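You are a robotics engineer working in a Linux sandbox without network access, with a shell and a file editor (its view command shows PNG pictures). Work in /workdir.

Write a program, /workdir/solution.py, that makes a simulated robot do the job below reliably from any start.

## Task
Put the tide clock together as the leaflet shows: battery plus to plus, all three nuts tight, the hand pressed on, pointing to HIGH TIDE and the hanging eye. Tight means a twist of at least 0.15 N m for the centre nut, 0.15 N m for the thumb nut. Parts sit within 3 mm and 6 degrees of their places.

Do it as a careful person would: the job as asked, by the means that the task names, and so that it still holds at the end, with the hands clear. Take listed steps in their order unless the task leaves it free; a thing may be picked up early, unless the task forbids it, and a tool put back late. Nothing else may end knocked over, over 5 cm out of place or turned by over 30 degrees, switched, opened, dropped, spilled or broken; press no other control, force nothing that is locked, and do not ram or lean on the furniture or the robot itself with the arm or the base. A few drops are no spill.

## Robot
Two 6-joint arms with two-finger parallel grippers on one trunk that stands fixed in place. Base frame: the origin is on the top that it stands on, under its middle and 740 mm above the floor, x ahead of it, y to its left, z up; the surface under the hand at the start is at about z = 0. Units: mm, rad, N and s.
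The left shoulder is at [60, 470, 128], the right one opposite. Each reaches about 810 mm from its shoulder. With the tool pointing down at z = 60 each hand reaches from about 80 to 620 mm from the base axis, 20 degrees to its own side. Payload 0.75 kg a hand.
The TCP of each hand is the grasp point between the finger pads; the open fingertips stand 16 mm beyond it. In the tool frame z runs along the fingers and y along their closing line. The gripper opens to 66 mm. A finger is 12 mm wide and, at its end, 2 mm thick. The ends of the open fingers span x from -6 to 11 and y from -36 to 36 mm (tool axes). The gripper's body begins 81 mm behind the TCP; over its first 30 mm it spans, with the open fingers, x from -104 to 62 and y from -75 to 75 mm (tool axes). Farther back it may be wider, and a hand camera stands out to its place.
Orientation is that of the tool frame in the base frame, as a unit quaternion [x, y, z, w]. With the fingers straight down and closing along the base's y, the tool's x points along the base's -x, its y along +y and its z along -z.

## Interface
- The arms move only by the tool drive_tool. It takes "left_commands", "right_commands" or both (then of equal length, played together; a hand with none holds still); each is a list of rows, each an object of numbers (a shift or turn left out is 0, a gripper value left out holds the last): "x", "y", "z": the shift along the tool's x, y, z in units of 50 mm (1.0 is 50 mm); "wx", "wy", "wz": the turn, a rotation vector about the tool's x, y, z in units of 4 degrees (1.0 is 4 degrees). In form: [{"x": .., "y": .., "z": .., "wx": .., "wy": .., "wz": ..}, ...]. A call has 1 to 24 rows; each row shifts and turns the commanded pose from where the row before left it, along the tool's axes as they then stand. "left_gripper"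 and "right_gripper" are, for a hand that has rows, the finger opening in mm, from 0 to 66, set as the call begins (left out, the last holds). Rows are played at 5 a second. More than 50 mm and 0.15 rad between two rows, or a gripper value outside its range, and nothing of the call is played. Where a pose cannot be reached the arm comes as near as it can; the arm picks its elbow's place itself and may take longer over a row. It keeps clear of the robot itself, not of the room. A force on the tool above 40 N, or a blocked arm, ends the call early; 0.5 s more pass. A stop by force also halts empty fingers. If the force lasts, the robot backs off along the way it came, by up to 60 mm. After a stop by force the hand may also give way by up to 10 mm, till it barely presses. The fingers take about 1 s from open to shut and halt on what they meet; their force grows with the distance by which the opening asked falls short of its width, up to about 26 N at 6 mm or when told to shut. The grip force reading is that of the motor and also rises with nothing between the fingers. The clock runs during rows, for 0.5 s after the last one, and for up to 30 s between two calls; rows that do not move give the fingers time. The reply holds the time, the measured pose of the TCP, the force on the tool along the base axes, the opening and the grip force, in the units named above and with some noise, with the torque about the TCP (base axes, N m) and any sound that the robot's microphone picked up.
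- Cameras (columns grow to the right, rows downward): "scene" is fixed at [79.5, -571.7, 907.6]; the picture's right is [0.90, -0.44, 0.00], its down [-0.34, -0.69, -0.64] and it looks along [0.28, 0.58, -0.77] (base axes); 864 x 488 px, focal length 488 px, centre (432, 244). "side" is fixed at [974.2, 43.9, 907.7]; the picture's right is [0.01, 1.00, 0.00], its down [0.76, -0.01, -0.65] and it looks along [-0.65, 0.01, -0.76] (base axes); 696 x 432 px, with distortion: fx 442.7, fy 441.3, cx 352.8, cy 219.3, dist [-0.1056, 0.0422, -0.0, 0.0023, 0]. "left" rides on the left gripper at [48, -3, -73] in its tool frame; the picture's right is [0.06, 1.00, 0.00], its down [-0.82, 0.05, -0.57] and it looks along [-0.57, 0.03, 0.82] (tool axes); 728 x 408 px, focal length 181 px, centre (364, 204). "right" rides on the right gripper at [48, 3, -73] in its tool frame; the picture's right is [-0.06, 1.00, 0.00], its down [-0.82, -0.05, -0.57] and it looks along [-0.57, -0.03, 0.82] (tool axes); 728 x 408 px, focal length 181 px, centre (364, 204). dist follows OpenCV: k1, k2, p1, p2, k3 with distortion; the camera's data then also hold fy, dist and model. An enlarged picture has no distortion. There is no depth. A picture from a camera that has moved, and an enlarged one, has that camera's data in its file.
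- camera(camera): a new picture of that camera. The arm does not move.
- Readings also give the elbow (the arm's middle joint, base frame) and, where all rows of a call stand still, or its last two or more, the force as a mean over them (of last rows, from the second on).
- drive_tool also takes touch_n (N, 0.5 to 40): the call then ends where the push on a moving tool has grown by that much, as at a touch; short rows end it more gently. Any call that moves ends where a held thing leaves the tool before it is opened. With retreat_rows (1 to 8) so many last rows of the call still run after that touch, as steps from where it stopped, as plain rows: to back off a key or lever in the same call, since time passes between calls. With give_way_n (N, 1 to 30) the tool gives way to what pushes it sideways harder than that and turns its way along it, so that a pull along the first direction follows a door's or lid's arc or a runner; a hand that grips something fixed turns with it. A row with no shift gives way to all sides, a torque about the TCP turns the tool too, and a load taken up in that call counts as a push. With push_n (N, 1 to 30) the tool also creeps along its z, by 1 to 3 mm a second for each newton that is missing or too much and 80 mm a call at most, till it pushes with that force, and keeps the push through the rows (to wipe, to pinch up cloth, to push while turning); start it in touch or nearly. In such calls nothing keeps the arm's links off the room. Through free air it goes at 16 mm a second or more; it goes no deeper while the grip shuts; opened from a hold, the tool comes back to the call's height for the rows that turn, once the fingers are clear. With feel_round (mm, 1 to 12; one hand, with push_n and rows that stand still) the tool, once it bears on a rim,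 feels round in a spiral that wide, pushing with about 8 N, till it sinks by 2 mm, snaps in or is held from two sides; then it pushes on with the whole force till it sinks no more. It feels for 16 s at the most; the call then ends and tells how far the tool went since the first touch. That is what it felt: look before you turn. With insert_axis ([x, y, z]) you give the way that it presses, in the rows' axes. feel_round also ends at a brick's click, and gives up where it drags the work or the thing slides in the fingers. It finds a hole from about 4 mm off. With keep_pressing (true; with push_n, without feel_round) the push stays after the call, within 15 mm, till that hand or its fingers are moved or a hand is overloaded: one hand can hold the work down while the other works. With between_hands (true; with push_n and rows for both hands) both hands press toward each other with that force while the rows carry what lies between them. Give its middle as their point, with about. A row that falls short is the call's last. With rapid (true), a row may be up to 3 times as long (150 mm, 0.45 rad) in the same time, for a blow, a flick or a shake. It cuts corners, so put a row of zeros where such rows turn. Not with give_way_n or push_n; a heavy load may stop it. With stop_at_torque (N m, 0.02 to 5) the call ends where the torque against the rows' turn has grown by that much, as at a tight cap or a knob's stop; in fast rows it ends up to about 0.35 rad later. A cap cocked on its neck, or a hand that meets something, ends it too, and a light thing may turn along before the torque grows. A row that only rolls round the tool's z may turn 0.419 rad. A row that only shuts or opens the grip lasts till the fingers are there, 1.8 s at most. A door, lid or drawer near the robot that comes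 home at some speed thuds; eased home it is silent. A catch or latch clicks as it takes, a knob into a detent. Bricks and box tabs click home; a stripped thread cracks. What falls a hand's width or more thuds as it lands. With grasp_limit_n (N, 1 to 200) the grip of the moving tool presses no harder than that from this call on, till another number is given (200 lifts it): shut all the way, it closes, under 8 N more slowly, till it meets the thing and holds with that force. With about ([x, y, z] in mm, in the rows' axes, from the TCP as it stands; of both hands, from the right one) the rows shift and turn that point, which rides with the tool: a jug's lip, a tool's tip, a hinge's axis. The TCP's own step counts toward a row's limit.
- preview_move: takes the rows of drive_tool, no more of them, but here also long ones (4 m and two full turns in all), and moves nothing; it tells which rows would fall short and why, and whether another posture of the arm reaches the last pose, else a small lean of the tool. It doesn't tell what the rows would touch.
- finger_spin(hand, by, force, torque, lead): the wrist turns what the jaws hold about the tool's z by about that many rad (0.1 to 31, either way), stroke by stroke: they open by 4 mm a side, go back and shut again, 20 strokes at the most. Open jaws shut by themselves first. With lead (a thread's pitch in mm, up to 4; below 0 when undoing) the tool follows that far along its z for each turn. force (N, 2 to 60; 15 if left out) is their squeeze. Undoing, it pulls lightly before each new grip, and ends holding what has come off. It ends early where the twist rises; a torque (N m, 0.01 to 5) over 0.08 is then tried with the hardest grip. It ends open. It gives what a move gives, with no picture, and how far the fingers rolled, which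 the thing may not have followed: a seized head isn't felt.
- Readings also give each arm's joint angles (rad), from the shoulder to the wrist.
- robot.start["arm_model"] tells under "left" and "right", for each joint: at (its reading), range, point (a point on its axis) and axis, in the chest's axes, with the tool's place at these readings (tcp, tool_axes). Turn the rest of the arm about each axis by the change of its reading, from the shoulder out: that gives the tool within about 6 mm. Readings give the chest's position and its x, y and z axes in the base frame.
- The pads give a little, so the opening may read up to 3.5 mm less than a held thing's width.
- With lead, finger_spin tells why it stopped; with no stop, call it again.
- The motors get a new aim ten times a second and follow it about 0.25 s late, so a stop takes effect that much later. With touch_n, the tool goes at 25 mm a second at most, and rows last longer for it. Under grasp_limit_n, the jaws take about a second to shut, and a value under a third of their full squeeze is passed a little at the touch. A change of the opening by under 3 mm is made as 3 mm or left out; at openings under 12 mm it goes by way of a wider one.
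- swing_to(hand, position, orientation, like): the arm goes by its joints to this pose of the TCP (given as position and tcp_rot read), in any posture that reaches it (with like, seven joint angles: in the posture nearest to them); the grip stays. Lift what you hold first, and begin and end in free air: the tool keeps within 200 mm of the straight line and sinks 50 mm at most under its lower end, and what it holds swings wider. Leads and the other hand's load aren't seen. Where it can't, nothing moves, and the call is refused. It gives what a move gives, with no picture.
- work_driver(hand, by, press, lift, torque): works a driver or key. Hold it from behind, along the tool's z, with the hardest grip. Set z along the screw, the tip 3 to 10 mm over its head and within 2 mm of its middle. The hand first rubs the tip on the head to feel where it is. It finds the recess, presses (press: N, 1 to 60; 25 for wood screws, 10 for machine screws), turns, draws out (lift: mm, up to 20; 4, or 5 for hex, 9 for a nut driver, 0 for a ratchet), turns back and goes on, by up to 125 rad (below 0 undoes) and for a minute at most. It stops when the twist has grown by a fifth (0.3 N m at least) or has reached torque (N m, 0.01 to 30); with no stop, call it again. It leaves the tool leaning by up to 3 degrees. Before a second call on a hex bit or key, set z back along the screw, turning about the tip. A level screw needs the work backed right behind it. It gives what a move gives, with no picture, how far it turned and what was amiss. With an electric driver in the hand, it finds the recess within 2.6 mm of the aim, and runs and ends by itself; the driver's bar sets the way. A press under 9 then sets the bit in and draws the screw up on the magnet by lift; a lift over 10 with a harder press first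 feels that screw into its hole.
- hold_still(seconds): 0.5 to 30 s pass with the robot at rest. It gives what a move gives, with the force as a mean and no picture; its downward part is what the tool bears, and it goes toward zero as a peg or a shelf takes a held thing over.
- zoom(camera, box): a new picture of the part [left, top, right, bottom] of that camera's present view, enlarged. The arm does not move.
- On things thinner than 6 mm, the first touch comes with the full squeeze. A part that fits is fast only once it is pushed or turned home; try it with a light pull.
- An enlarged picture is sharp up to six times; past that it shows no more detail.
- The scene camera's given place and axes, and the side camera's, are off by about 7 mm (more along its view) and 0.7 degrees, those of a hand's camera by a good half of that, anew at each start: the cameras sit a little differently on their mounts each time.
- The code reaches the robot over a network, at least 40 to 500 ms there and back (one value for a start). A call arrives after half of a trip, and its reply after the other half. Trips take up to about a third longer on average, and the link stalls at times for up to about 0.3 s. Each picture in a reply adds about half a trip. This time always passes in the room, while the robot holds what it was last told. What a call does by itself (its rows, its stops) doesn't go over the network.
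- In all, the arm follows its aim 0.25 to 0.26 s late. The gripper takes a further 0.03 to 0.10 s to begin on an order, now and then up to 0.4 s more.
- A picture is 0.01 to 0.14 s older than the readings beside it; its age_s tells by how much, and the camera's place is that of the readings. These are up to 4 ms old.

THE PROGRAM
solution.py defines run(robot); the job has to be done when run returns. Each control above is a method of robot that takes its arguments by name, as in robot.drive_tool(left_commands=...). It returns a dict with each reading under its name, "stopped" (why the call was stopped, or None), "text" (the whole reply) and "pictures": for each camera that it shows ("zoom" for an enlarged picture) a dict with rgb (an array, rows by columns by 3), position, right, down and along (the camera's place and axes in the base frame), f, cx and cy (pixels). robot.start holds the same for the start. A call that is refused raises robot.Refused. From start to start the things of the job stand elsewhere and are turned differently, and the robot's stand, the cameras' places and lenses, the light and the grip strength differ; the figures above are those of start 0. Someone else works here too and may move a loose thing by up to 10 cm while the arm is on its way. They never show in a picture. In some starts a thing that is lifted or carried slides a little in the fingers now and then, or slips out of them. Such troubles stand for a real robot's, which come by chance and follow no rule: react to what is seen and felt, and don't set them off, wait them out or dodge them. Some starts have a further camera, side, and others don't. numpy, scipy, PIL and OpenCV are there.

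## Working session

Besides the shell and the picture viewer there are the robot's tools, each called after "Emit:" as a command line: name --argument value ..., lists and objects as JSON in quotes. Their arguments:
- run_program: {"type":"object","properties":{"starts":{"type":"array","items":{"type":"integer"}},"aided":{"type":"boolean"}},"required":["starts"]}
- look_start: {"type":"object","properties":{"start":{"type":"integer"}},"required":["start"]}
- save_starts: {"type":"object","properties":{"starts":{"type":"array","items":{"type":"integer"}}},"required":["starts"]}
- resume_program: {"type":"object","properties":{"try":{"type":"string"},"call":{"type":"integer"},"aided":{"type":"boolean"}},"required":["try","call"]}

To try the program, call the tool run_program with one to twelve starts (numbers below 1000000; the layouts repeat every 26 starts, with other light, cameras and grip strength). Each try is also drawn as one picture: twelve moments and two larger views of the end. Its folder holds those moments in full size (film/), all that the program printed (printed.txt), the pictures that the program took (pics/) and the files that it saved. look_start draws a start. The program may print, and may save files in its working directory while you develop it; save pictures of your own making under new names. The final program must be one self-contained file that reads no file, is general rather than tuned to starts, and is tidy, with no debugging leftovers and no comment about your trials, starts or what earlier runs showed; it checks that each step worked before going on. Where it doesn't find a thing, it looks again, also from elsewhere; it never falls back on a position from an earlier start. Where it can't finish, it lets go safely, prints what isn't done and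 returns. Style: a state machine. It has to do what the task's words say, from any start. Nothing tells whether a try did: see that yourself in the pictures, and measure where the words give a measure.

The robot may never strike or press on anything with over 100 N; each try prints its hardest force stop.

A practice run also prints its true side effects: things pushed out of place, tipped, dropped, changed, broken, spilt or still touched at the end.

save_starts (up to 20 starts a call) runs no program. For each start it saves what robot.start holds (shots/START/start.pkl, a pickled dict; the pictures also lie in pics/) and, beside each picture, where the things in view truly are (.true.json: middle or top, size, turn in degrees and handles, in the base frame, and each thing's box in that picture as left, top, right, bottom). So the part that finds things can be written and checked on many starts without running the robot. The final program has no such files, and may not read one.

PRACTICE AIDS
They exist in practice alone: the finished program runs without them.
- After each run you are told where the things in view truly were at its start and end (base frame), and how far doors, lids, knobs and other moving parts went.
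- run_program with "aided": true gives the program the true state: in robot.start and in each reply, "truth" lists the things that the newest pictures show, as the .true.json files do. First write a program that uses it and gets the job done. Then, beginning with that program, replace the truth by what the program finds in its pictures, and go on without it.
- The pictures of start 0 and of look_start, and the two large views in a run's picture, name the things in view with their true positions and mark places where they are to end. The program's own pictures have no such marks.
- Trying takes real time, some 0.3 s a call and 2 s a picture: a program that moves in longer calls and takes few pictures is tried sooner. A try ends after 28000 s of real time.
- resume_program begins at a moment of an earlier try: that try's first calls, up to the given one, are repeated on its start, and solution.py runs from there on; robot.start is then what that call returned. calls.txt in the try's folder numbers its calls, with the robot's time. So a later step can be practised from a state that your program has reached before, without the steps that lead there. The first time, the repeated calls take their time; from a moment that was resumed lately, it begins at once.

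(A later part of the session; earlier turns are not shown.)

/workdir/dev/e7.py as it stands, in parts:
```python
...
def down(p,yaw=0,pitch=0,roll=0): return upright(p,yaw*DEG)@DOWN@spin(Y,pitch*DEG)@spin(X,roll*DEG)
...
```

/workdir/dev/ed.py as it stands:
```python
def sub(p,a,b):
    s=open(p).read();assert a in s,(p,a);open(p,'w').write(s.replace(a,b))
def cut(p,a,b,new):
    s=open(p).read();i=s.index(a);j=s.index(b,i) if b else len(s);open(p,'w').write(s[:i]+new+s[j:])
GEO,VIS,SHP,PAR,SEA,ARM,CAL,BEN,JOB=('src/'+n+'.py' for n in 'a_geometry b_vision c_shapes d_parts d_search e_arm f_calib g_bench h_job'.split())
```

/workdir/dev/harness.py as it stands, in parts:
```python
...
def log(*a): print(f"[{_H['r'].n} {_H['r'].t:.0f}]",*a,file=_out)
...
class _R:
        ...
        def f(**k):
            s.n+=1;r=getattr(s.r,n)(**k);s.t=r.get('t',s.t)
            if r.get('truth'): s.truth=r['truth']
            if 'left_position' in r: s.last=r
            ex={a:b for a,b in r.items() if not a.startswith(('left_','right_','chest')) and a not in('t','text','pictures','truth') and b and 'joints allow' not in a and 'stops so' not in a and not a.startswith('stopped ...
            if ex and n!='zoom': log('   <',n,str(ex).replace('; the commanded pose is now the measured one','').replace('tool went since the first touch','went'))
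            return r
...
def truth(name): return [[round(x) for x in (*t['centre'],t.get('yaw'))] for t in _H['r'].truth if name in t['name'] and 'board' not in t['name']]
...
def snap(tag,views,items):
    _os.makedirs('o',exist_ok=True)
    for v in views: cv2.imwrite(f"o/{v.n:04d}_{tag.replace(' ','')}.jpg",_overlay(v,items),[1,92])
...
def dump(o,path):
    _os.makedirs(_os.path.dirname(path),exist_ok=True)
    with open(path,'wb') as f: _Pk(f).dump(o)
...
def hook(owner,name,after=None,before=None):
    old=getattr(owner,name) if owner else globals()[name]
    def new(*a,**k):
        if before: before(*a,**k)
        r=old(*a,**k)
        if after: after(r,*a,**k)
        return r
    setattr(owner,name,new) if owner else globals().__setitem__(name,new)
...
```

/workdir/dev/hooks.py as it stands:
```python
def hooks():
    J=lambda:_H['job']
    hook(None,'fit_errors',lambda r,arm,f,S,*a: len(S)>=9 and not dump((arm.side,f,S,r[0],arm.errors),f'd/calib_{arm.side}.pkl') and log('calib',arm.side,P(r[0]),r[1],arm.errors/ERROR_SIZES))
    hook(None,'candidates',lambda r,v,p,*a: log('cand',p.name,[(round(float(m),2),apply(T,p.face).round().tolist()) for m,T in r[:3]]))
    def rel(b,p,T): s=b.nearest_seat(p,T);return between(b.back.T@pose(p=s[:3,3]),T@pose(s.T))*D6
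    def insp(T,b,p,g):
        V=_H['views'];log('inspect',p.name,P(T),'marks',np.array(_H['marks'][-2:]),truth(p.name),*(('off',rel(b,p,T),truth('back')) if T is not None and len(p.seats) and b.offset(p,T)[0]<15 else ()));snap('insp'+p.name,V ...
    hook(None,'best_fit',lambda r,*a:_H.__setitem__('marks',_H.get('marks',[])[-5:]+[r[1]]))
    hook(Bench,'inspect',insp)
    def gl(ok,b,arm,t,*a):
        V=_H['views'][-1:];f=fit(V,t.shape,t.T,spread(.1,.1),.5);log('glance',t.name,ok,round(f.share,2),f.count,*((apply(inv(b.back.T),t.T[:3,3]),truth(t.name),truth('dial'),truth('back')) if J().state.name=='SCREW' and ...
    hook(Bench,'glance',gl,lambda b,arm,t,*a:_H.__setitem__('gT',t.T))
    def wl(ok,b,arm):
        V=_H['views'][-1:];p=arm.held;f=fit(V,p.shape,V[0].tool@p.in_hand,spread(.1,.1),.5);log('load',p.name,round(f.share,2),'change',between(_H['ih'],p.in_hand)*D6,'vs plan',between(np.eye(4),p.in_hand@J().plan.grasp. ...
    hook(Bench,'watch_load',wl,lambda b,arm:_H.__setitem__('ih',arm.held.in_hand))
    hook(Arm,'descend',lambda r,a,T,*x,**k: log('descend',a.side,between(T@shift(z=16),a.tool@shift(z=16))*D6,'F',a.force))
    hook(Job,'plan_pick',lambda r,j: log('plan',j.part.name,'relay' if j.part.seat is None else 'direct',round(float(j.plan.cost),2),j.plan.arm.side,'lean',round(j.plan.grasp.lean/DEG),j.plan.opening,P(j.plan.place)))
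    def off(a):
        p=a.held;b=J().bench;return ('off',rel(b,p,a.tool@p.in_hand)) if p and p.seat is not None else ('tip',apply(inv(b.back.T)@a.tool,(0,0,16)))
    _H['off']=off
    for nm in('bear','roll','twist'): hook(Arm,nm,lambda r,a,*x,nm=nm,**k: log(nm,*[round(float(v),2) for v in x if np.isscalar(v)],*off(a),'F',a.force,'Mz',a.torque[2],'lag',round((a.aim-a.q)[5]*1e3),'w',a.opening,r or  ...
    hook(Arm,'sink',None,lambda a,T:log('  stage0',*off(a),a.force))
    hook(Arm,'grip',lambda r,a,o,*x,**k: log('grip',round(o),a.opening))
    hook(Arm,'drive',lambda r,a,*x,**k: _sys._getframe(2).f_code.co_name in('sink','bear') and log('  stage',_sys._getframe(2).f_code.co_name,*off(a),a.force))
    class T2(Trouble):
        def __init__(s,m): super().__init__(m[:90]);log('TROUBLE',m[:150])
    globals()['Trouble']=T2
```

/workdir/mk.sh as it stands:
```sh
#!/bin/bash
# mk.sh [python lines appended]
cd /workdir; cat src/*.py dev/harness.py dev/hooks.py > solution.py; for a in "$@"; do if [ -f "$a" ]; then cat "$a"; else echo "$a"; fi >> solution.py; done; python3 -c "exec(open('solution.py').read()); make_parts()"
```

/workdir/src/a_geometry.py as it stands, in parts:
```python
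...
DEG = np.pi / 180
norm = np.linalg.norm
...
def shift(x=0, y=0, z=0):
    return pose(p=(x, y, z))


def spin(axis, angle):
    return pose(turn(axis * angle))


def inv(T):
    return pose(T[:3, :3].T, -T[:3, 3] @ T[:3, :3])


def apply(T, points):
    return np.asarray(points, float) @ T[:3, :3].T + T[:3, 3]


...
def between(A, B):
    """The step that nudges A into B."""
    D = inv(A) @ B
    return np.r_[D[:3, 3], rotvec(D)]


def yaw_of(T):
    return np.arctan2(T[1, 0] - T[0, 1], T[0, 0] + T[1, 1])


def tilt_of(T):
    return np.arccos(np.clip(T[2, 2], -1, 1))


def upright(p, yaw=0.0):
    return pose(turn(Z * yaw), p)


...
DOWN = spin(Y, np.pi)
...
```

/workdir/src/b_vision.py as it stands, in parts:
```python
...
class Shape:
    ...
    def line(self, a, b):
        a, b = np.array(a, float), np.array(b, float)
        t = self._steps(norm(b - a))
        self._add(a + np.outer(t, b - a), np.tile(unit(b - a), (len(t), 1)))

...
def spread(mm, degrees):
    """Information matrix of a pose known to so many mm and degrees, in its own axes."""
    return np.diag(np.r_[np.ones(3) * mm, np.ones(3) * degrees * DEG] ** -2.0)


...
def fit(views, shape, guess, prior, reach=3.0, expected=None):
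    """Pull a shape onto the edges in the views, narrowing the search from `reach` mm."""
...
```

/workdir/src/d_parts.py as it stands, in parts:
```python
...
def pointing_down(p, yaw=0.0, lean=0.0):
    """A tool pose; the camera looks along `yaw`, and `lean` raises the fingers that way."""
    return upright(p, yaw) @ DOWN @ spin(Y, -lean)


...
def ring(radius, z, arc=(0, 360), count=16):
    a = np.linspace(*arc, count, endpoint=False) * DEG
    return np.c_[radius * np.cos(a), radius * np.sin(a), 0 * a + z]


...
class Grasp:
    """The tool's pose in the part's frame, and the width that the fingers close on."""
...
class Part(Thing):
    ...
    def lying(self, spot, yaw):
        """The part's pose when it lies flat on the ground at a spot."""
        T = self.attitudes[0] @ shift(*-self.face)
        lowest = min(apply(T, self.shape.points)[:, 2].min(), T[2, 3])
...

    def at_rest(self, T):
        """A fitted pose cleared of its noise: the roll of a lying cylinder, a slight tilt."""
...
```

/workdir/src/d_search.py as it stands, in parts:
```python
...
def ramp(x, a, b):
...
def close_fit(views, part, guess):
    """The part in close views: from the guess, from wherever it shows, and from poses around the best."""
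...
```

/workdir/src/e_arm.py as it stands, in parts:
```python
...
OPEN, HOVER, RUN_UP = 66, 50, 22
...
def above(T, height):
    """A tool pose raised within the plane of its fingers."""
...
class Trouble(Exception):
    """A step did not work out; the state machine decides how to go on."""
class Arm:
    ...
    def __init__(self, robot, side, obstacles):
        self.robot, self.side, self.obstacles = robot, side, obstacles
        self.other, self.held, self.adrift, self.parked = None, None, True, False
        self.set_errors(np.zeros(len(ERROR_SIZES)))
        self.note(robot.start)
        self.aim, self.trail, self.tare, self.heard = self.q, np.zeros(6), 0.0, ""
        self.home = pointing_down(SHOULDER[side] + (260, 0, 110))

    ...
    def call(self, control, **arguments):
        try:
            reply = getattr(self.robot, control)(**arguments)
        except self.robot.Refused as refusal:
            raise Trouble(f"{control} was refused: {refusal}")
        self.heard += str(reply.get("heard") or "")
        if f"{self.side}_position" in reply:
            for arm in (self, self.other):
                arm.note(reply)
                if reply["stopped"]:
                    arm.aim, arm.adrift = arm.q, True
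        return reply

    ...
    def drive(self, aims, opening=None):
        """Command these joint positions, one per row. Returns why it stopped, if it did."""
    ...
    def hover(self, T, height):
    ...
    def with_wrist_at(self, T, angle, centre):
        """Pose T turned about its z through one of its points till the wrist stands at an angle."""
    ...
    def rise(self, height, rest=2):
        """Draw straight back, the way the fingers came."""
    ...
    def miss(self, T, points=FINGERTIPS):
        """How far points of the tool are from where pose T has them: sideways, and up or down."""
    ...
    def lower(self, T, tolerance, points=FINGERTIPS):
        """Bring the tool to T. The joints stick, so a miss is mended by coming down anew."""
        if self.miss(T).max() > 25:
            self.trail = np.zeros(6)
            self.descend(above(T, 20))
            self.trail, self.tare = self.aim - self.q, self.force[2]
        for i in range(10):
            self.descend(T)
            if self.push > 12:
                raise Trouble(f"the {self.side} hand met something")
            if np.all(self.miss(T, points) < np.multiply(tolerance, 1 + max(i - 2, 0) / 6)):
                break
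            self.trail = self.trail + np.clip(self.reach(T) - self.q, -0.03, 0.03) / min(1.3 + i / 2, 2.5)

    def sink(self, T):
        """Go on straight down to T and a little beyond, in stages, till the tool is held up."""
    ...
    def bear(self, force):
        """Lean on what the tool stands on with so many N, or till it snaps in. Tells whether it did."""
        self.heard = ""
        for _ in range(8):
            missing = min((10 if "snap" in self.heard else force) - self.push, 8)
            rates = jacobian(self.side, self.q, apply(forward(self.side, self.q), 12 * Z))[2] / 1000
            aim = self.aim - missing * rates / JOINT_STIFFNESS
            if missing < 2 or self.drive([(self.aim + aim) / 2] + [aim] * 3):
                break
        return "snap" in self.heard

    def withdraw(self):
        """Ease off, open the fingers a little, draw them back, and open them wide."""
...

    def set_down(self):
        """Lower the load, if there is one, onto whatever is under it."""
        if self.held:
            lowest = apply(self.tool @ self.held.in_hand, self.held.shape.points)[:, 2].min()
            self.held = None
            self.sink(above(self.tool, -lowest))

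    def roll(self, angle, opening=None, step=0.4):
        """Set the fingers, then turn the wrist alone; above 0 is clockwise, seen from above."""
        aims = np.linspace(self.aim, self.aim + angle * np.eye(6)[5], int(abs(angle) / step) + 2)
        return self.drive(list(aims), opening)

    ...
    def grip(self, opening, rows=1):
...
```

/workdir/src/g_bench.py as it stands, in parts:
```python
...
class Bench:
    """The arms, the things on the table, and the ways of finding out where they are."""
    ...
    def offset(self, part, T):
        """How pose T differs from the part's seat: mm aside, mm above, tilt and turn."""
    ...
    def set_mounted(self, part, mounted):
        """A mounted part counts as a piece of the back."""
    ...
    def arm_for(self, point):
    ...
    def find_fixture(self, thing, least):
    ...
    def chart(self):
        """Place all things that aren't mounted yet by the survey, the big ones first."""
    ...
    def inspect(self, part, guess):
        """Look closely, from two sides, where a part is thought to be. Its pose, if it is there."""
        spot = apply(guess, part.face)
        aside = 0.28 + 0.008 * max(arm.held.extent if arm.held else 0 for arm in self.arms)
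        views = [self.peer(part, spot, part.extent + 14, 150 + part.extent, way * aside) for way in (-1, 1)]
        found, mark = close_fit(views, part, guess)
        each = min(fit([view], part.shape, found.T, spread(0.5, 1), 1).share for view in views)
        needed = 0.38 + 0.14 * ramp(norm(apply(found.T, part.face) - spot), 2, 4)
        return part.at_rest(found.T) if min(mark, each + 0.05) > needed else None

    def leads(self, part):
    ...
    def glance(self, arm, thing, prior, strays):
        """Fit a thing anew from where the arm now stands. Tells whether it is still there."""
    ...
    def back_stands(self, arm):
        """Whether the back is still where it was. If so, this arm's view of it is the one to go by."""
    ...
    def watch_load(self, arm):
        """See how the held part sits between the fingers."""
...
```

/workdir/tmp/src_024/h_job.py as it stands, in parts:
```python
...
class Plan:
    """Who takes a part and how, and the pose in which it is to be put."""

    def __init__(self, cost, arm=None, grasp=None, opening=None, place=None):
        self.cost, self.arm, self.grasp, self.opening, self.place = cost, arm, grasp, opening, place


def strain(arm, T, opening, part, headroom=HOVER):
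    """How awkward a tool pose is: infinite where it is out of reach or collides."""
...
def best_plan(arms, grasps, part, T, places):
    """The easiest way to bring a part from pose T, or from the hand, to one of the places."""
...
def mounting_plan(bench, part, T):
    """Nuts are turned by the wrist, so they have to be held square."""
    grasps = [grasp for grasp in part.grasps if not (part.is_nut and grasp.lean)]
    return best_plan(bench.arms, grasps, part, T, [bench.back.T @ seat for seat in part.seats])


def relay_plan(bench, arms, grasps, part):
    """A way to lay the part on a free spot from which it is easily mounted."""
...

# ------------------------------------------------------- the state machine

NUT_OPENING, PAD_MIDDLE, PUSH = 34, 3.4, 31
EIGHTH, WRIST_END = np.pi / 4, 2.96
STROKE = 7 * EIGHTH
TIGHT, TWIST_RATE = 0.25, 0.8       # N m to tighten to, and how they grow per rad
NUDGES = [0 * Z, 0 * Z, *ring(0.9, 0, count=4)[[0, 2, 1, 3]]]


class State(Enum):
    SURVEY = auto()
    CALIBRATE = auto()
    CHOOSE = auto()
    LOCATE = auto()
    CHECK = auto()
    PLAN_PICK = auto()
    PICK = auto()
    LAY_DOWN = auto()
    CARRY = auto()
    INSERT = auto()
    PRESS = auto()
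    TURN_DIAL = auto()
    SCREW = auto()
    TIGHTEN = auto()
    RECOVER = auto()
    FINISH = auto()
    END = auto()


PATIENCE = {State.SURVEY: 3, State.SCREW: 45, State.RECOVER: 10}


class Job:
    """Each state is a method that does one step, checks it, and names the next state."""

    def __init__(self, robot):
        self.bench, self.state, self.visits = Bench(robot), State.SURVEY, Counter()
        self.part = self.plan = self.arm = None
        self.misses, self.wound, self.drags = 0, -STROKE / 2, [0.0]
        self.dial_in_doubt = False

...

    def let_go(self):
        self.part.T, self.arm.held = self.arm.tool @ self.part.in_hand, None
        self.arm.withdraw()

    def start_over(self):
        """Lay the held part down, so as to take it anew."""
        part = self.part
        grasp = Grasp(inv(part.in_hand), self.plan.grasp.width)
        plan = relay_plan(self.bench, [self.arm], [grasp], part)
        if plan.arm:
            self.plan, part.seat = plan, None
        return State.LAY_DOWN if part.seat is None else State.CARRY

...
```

```bash
cd /workdir && cat > tmp/edit.py <<'EOF'
import sys; sys.path.insert(0,'dev')
from ed import *
cut(JOB,'# ------------------------------------------------------- the state machine',None,'''# ------------------------------------------------------- the state machine

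NUT_OPENING, PAD_MIDDLE, PUSH = 34, 3.4, 31
EIGHTH, WRIST_END = np.pi / 4, 2.96
STROKE, NUT_AXLE = 7 * EIGHTH, shift(PAD_MIDDLE) @ DOWN
TIGHT, TWIST_RATE = 0.25, 0.8       # N m to tighten to, and how they grow per rad
NUDGES = [0 * Z, 0 * Z, *ring(0.9, 0, count=4)[[0, 2, 1, 3]]]


class State(Enum):
    SURVEY = auto()
    CALIBRATE = auto()
    LOCATE_BACK = auto()
    CHOOSE = auto()
    LOCATE = auto()
    CHECK = auto()
    PLAN_PICK = auto()
    PICK = auto()
    LAY_DOWN = auto()
    CARRY = auto()
    ALIGN = auto()
    INSERT = auto()
    PRESS = auto()
    TURN_DIAL = auto()
    SCREW = auto()
    TIGHTEN = auto()
    LOOSEN = auto()
    RECOVER = auto()
    FINISH = auto()
    END = auto()


PATIENCE = {State.SURVEY: 3, State.PICK: 16, State.RECOVER: 14, State.PRESS: 5, State.TIGHTEN: 8}


class Job:
    """Each state is a method that does one step, checks it, and names the next state."""

    def __init__(self, robot):
        self.bench, self.state, self.visits = Bench(robot), State.SURVEY, Counter()
        self.part = self.plan = self.arm = self.origin = None
        self.misses, self.wound, self.drags, self.heights = 0, -STROKE / 2, [0.0], []
        self.dial_in_doubt = False

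    def step(self):
        self.visits[self.state, self.part] += 1
        if self.visits[self.state, self.part] > PATIENCE.get(self.state, 45):
            self.state = State.FINISH
        try:
            self.state = getattr(self, self.state.name.lower())()
        except Exception as trouble:
            print(f"{self.state.name}: {trouble}")
            self.state = State.RECOVER

    # ---- finding out what is to be done

    def survey(self):
        bench = self.bench
        bench.survey()
        bench.find_fixture(bench.leaflet, 0.5)
        bench.find_fixture(bench.back, 0.25)
        return State.CALIBRATE

    def calibrate(self):
        bench = self.bench
        bench.leaflet.T = bench.leaflet.T @ shift(-40)
        for arm, freedom in zip(bench.arms, (30, 0.001)):
            bench.calibrate(arm, freedom)
        bench.chart()
        return State.CHOOSE

    def locate_back(self):
        self.bench.locate(self.bench.back)
        return State.CARRY if self.arm and self.arm.held else State.CHOOSE

    def choose(self):
        self.part = next((part for part in self.bench.parts if not part.mounted), None)
        return State.LOCATE if self.part else State.FINISH

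    def locate(self):
        self.bench.locate(self.part)
        return State.CHECK

    def check(self):
        """Judge by where the part is what it needs next."""
        bench, part = self.bench, self.part
        aside, height, tilt, yaw = bench.offset(part, part.T)
        seated = aside < 3.5 and abs(height) < 2.2 and tilt < (9 if part.is_nut else 5) * DEG
        if part.is_nut and aside < 6 and abs(height) < part.thread + 2.5 and not (part.fast and seated):
            return State.SCREW
        if part.crown and aside < 2.5 and -2 < height < 8 and abs(yaw) < 4 * DEG and (height > 1.5 or not part.fast):
            return State.PRESS
        if part is bench.dial and seated and abs(yaw) > (3.5 if bench.centre_nut.fast else 2) * DEG:
            return State.LOOSEN if bench.centre_nut.fast else State.TURN_DIAL
        if seated and (part.is_nut or abs(yaw) < 5.5 * DEG):
            bench.set_mounted(part, True)
            return State.CHOOSE
        if part.seat is None:
            return State.PLAN_PICK
        part.seat = None        # it ought to be in place: a second look, before it is taken again
        return State.LOCATE_BACK

    def plan_pick(self):
        bench, part = self.bench, self.part
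        direct = mounting_plan(bench, part, part.T)
        relay = relay_plan(bench, bench.arms, part.grasps, part) if direct.cost > 3 else Plan(np.inf)
        self.plan = direct if direct.cost < relay.cost + 2 else relay
        if self.plan.arm is None:
            raise Trouble(f"neither hand can get at the {part.name}")
        self.arm = self.plan.arm
        return State.PICK

    # ---- moving a part

    def pick(self):
        bench, part, arm, plan = self.bench, self.part, self.arm, self.plan
        arm.hover(part.T @ plan.grasp.T, HOVER)
        if not bench.glance(arm, part, spread(1.5, 0.5), (-3, 3)):
            return State.LOCATE
        part.failed_grasps.append(part.T @ plan.grasp.T)
        arm.grip(plan.opening)
        arm.lower(part.T @ plan.grasp.T, (1.2, 1.2))
        arm.grip(0, rows=3)
        if abs(arm.opening - plan.grasp.width + 1) > 2.2:
            raise Trouble(f"the fingers missed the {part.name}")
        self.origin, self.misses = part.T, 0
        part.in_hand, part.T, part.fast, arm.held = inv(arm.tool) @ part.T, None, False, part
        arm.rise(HOVER + 10, rest=3)
        bench.watch_load(arm)
        part.failed_grasps.pop()
        return State.LAY_DOWN if plan.seat is None else State.CARRY

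    def lay_down(self):
        goal = self.plan.place @ self.plan.grasp.T
        self.arm.hover(goal, HOVER + 10)
        with suppress(Trouble):
            self.arm.lower(above(goal, 10), (4, 3))
        self.arm.set_down()
        return State.LOCATE

    def start_over(self):
        """Lay the held part down, so as to take it anew."""
        planned = self.plan.grasp
        self.plan = relay_plan(self.bench, [self.arm], [Grasp(inv(self.part.in_hand), planned.width)], self.part)
        if self.plan.arm is None:
            self.plan = Plan(0, self.arm, planned, place=self.origin)
        return State.LAY_DOWN

    def over_seat(self, height):
        """The tool's pose that holds the part so high over its seat; after a miss, a little aside."""
        aside = NUDGES[self.misses % len(NUDGES)]
        return shift(*aside + height * Z) @ self.bench.back.T @ self.plan.seat @ inv(self.part.in_hand)

    def carry(self):
        bench, part, arm, plan = self.bench, self.part, self.arm, self.plan
        if part.is_nut:
            if tilt_of(DOWN @ part.in_hand) > 6 * DEG:
                return self.start_over()
            tool = arm.with_wrist_at(self.over_seat(0), -STROKE / 2, part.in_hand[:3, 3])
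            plan.seat = upright(plan.seat[:3, 3], yaw_of(inv(bench.back.T) @ tool @ part.in_hand))
        arm.hover(self.over_seat(part.entry), HOVER)
        bench.watch_load(arm)
        return State.ALIGN if bench.back_stands(arm) else State.LOCATE_BACK

    def align(self):
        """Bring the part to just over the place where it enters, and see that it is in line."""
        bench, part, arm = self.bench, self.part, self.arm
        for _ in range(3):
            arm.lower(self.over_seat(part.entry + 3.5), (0.6, 2), apply(part.in_hand, part.guides))
            bench.watch_load(arm)
            if not bench.back_stands(arm):
                raise Trouble("the back has moved")
            goal = self.over_seat(part.entry + 3.5)
            aside, _ = arm.miss(goal, apply(part.in_hand, part.guides))
            if aside < 1 and abs(yaw_of(goal @ inv(arm.tool))) < 1.5 * DEG:
                break
        return State.INSERT

    def insert(self):
        bench, part, arm = self.bench, self.part, self.arm
        part.seat = self.plan.seat
        arm.sink(self.over_seat(part.thread))
        if not arm.heard_snap:
            bench.watch_load(arm)
            _, height, _, yaw = bench.offset(part, arm.tool @ part.in_hand)
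            if height > part.perch or part.crown and abs(yaw) > 3 * DEG:
                return self.try_again()
        if part.is_nut:
            return self.start_thread()
        if part.crown:
            arm.bear(PUSH)
            part.fast = arm.heard_snap
        arm.let_go()
        return State.LOCATE_BACK

    def try_again(self):
        self.misses += 1
        self.arm.rise(HOVER)
        return State.CARRY if self.misses % len(NUDGES) else self.start_over()

    # ---- finishing a part in its place

    def touch(self, point, opening, ahead):
        """Set the fingertips down about a point. Returns the arm that did."""
        arm = self.bench.arm_for(point)
        T = arm.with_wrist_at(pointing_down(point) @ shift(-ahead, 0, -16), 0, ahead * X)
        arm.hover(T, HOVER + 15)
        arm.grip(opening)
        arm.lower(above(T, 5), (1, 2))
        arm.sink(T)
        return arm

    def press(self):
        """Push a part home with the shut fingertips."""
        part = self.part
        arm = self.touch(part.T[:3, 3] + part.crown * Z, 0, PAD_MIDDLE)
        arm.bear(PUSH)
        part.fast = True
        arm.withdraw()
        return State.LOCATE_BACK

    def turn_dial(self):
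        """Turn the loose dial with both fingertips on its face."""
        dial = self.part
        yaw = self.bench.offset(dial, dial.T)[3]
        arm = self.touch(dial.spot, OPEN, 0)
        arm.roll(np.clip(yaw + 0.01 * np.sign(yaw), -2.5, 2.5), step=0.05)
        arm.withdraw()
        dial.T = dial.T @ spin(Z, -yaw)
        return State.LOCATE_BACK

    # ---- nuts

    def start_thread(self):
        nut, arm = self.part, self.arm
        with suppress(Trouble):
            arm.twist(STROKE, nut.in_hand)
        if self.bench.offset(nut, arm.tool @ nut.in_hand)[1] > nut.thread + 1.5:
            return self.try_again()
        nut.T, arm.held = arm.tool @ nut.in_hand, None
        self.drags, self.heights, self.dial_in_doubt = [arm.torque[2]], [], nut is self.bench.centre_nut
        self.wind_back()
        return State.SCREW

    def note_flats(self):
        """Work out how far the wrist can wind back so that the fingers meet the nut's flats."""
        on_corners = self.arm.opening > 0.96 * self.part.grasps[0].width
        self.wound = (self.arm.aim[5] + on_corners * EIGHTH / 2 + WRIST_END) % EIGHTH - WRIST_END

    def wind_back(self):
        self.note_flats()
        self.arm.roll(self.wound - self.arm.aim[5], NUT_OPENING)

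    def nut_grip(self, ahead):
        """The tool's pose round the nut, with the wrist wound back."""
        T = pointing_down(self.part.T[:3, 3] + 5 * Z) @ shift(-ahead, 0, -16)
        return self.arm.with_wrist_at(T, self.wound, ahead * X)

    def sight_nut(self):
        """Look at the nut from over it. Returns its height above its seat."""
        bench, nut, arm = self.bench, self.part, self.arm
        if norm(arm.tool[:3, 3] - nut.spot) > 30:
            arm.hover(self.nut_grip(0), HOVER)
            arm.grip(NUT_OPENING)
        if not bench.glance(arm, nut, spread(2, 0.3), (-4, 0, 4)):
            raise Trouble(f"the {nut.name} isn't on its thread")
        return bench.offset(nut, nut.T)[1]

    def bear_on_nut(self):
        """Grip the nut and lean on it, so that the back doesn't turn along."""
        self.arm.lower(self.nut_grip(PAD_MIDDLE), (0.9, 1))
        self.arm.grip(0)
        self.arm.bear(12)

    def leave_nut(self):
        """The centre nut may have dragged the dial round, so that is checked again."""
        self.heights, self.dial_in_doubt = [], False
        if self.part is self.bench.centre_nut:
            self.bench.set_mounted(self.bench.dial, False)
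        self.arm.withdraw()
        return State.LOCATE_BACK

    def screw(self):
        """One stroke of the wrist, for as long as the nut is off its seat and goes down."""
        arm, heights = self.arm, self.heights
        heights.append(self.sight_nut())
        eighths = int(8 * (heights[-1] - 0.7) / self.part.pitch)
        if eighths < 1 or len(heights) > 2 and heights[-3] - heights[-1] < 0.5:
            return self.leave_nut() if self.dial_in_doubt else State.TIGHTEN
        if np.any(arm.miss(self.nut_grip(0)) > (1.8, 2)):
            arm.lower(self.nut_grip(0), (0.9, 1.2))
        arm.roll(EIGHTH * min(eighths, (WRIST_END - arm.aim[5]) // EIGHTH), 0)
        self.drags.append(arm.torque[2])
        self.wind_back()
        return State.SCREW

    def tighten(self):
        """Twist in short steps till the torque is reached."""
        nut, arm = self.part, self.arm
        self.bear_on_nut()
        floor = (self.bench.back.T @ nut.seats[0])[2, 3] + 1.2
        twist, hard_steps = 0.0, 0
        while twist < TIGHT and hard_steps < 6 and arm.aim[5] < 2.6 and apply(arm.tool, 16 * Z)[2] > floor:
            arm.twist(np.clip((TIGHT + 0.03 - twist) / TWIST_RATE, 0.08, 0.34), NUT_AXLE)
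            twist = arm.torque[2] - np.median(self.drags)
            if twist > TIGHT:
                arm.drive([arm.aim] * 3)
                twist = (twist + arm.torque[2] - np.median(self.drags)) / 2
            hard_steps += twist > TIGHT / 2
        nut.fast = twist >= TIGHT
        self.note_flats()
        return self.leave_nut()

    def loosen(self):
        """Undo the centre nut a little, so that the dial can be turned."""
        self.part, self.wound = self.bench.centre_nut, self.wound % EIGHTH
        self.sight_nut()
        self.bear_on_nut()
        self.part.fast = False
        self.arm.twist(-3 * EIGHTH, NUT_AXLE)
        self.note_flats()
        return self.leave_nut()

    # ---- when something went wrong, and the end

    def recover(self):
        bench, part, arm = self.bench, self.part, self.arm
        if part is None:
            return State.SURVEY
        if arm and arm.held and arm.opening > max(self.plan.grasp.width - 5, 1):
            self.misses += 1
            arm.rise(np.clip(150 - arm.tool[2, 3], 10, HOVER))
            return State.LOCATE_BACK if self.plan.seat is not None and self.misses % 3 else self.start_over()
        if arm and arm.held:
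            part.T, arm.held = part.lying(arm.tool[:3, 3] * [1, 1, 0], 0), None
        for arm in bench.arms:
            arm.withdraw()
        return State.LOCATE_BACK

    def finish(self):
        for arm in self.bench.arms:
            for action in (arm.set_down, arm.withdraw, arm.park):
                with suppress(Exception):
                    action()
        undone = [part.name for part in self.bench.parts if not part.mounted]
        print(f"Not done: {', '.join(undone)}." if undone else "The tide clock is put together.")
        return State.END


def run(robot):
    job = Job(robot)
    while job.state is not State.END:
        job.step()
''')
sub(JOB,'''    """Who takes a part and how, and the pose in which it is to be put."""
''','''    """Who takes a part and how, where it is to be put, and on which seat of the back, if on any."""
''')
sub(JOB,'''cost, arm, grasp, opening, place

''','''cost, arm, grasp, opening, place
        self.seat = None

''')
sub(JOB,'''    return best_plan(bench.arms, grasps, part, T, [bench.back.T @ seat for seat in part.seats])
''','''    plan = best_plan(bench.arms, grasps, part, T, [bench.back.T @ seat for seat in part.seats])
    plan.seat = inv(bench.back.T) @ plan.place if plan.arm else None
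    return plan
''')
sub(ARM,'self.tare, self.heard = self.q, np.zeros(6), 0.0, ""','self.tare, self.heard_snap = self.q, np.zeros(6), 0.0, False')
sub(ARM,'''        self.heard += str(reply.get("heard") or "")
''','''        self.heard_snap |= "snap" in str(reply.get("heard"))
''')
sub(ARM,'''        if self.miss(T).max() > 25:
            self.trail = np.zeros(6)''','''        self.heard_snap = False
        if self.miss(T).max() > 25:
            self.trail = np.zeros(6)''')
sub(ARM,''' or till it snaps in. Tells whether it did."""
        self.heard = ""
''',''' or till it snaps in."""
''')
sub(ARM,'''(10 if "snap" in self.heard else force)''','''(10 if self.heard_snap else force)''')
sub(ARM,'''                break
        return "snap" in self.heard
''','''                break
''')
cut(ARM,'    def set_down(self):','    def roll(','''    def let_go(self):
        self.held.T, self.held = self.tool @ self.held.in_hand, None
        self.withdraw()

    def set_down(self):
        """Lower the load, if there is one, onto whatever is under it."""
        if self.held:
            lowest = apply(self.tool @ self.held.in_hand, self.held.shape.points)[:, 2].min()
            self.sink(above(self.tool, -lowest))
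            self.let_go()

''')
sub(BEN,'''        needed = 0.38 + 0.14 * ramp(norm(apply(found.T, part.face) - spot), 2, 4)
        return part.at_rest(found.T) if min(mark, each + 0.05) > needed else None
''','''        if min(mark, each + 0.05) < 0.38 + 0.14 * ramp(norm(apply(found.T, part.face) - spot), 2, 4):
            return None
        rivals = [nut for nut in self.parts if part.is_nut and nut.is_nut and not nut.mounted and nut.name != part.name]
        if rivals and close_fit(views, rivals[0], found.T)[1] > mark:
            return None
        return part.at_rest(found.T)
''')
sub('dev/hooks.py',"""    def wl(ok""","""    def bs(ok,b,arm):
        V=_H['views'][-1:];t=b.back;f=fit(V,t.shape,t.T,spread((1,1,.05),.003),2);log('stands',ok,round(f.share,2),f.count,between(_H['gT'],t.T)[:3],truth('back'));snap('stands',V,[(t.shape,t.T)]);dump((V,t.name,_H['gT'],t.T),f"d/{V[0].n}_bs.pkl")
    hook(Bench,'back_stands',bs,lambda b,arm:_H.__setitem__('gT',b.back.T))
    def guard(nm):
        old=getattr(Job,nm)
        def new(j):
            try: return old(j)
            except Exception as e:
                if not isinstance(e,Trouble): log('BUG',_tb.format_exc())
                raise
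        setattr(Job,nm,new)
    for s in State:
        if s is not State.END: guard(s.name.lower())
    def wl(ok""")
sub('dev/hooks.py',"'relay' if j.part.seat is None","'relay' if j.plan.seat is None")
sub('dev/hooks.py',"if p and p.seat is not None else","if p and J().plan.seat is not None else")
sub('dev/hooks.py',"""    hook(None,'best_fit',""","""    hook(None,'close_fit',""")
sub('dev/hooks.py',"""    hook(Bench,'inspect',insp)""","""    hook(Bench,'inspect',insp,lambda *a:_H.__setitem__('marks',[]))""")
EOF
python3 tmp/edit.py && ./mk.sh && grep -n "heard\|follow_back\|\.seat\b" src/*.py | cut -c1-170
```

```text
src/d_parts.py:56:        self.in_hand, self.seat, self.fast, self.mounted = None, None, False, False
src/e_arm.py:36:        self.aim, self.trail, self.tare, self.heard_snap = self.q, np.zeros(6), 0.0, False
src/e_arm.py:78:        self.heard_snap |= "snap" in str(reply.get("heard"))
src/e_arm.py:256:        self.heard_snap = False
src/e_arm.py:282:            missing = min((10 if self.heard_snap else force) - self.push, 8)
src/g_bench.py:39:            part.seat, part.T = self.nearest_seat(part, part.T), None
src/g_bench.py:41:            part.T = self.back.T @ part.seat
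src/g_bench.py:43:        self.back.shape.carry([(p.shape, p.seat) for p in self.parts if p.mounted])
src/g_bench.py:153:            if part.seat is not None and norm((part.T - self.back.T)[:2, 3]) < 130:
src/g_bench.py:154:                yield self.back.T @ part.seat
src/h_job.py:10:        self.seat = None
src/h_job.py:52:    plan.seat = inv(bench.back.T) @ plan.place if plan.arm else None
src/h_job.py:175:        if part.seat is None:
src/h_job.py:177:        part.seat = None        # it ought to be in place: a second look, before it is taken again
src/h_job.py:208:        return State.LAY_DOWN if plan.seat is None else State.CARRY
src/h_job.py:229:        return shift(*aside + height * Z) @ self.bench.back.T @ self.plan.seat @ inv(self.part.in_hand)
src/h_job.py:237:            plan.seat = upright(plan.seat[:3, 3], yaw_of(inv(bench.back.T) @ tool @ part.in_hand))
src/h_job.py:258:        part.seat = self.plan.seat
src/h_job.py:260:        if not arm.heard_snap:
src/h_job.py:269:            part.fast = arm.heard_snap
src/h_job.py:410:            return State.LOCATE_BACK if self.plan.seat is not None and self.misses % 3 else self.start_over()
```

```bash
cd /workdir && cp -r src tmp/src_026 && ./mk.sh
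```

```text
(no output)
```

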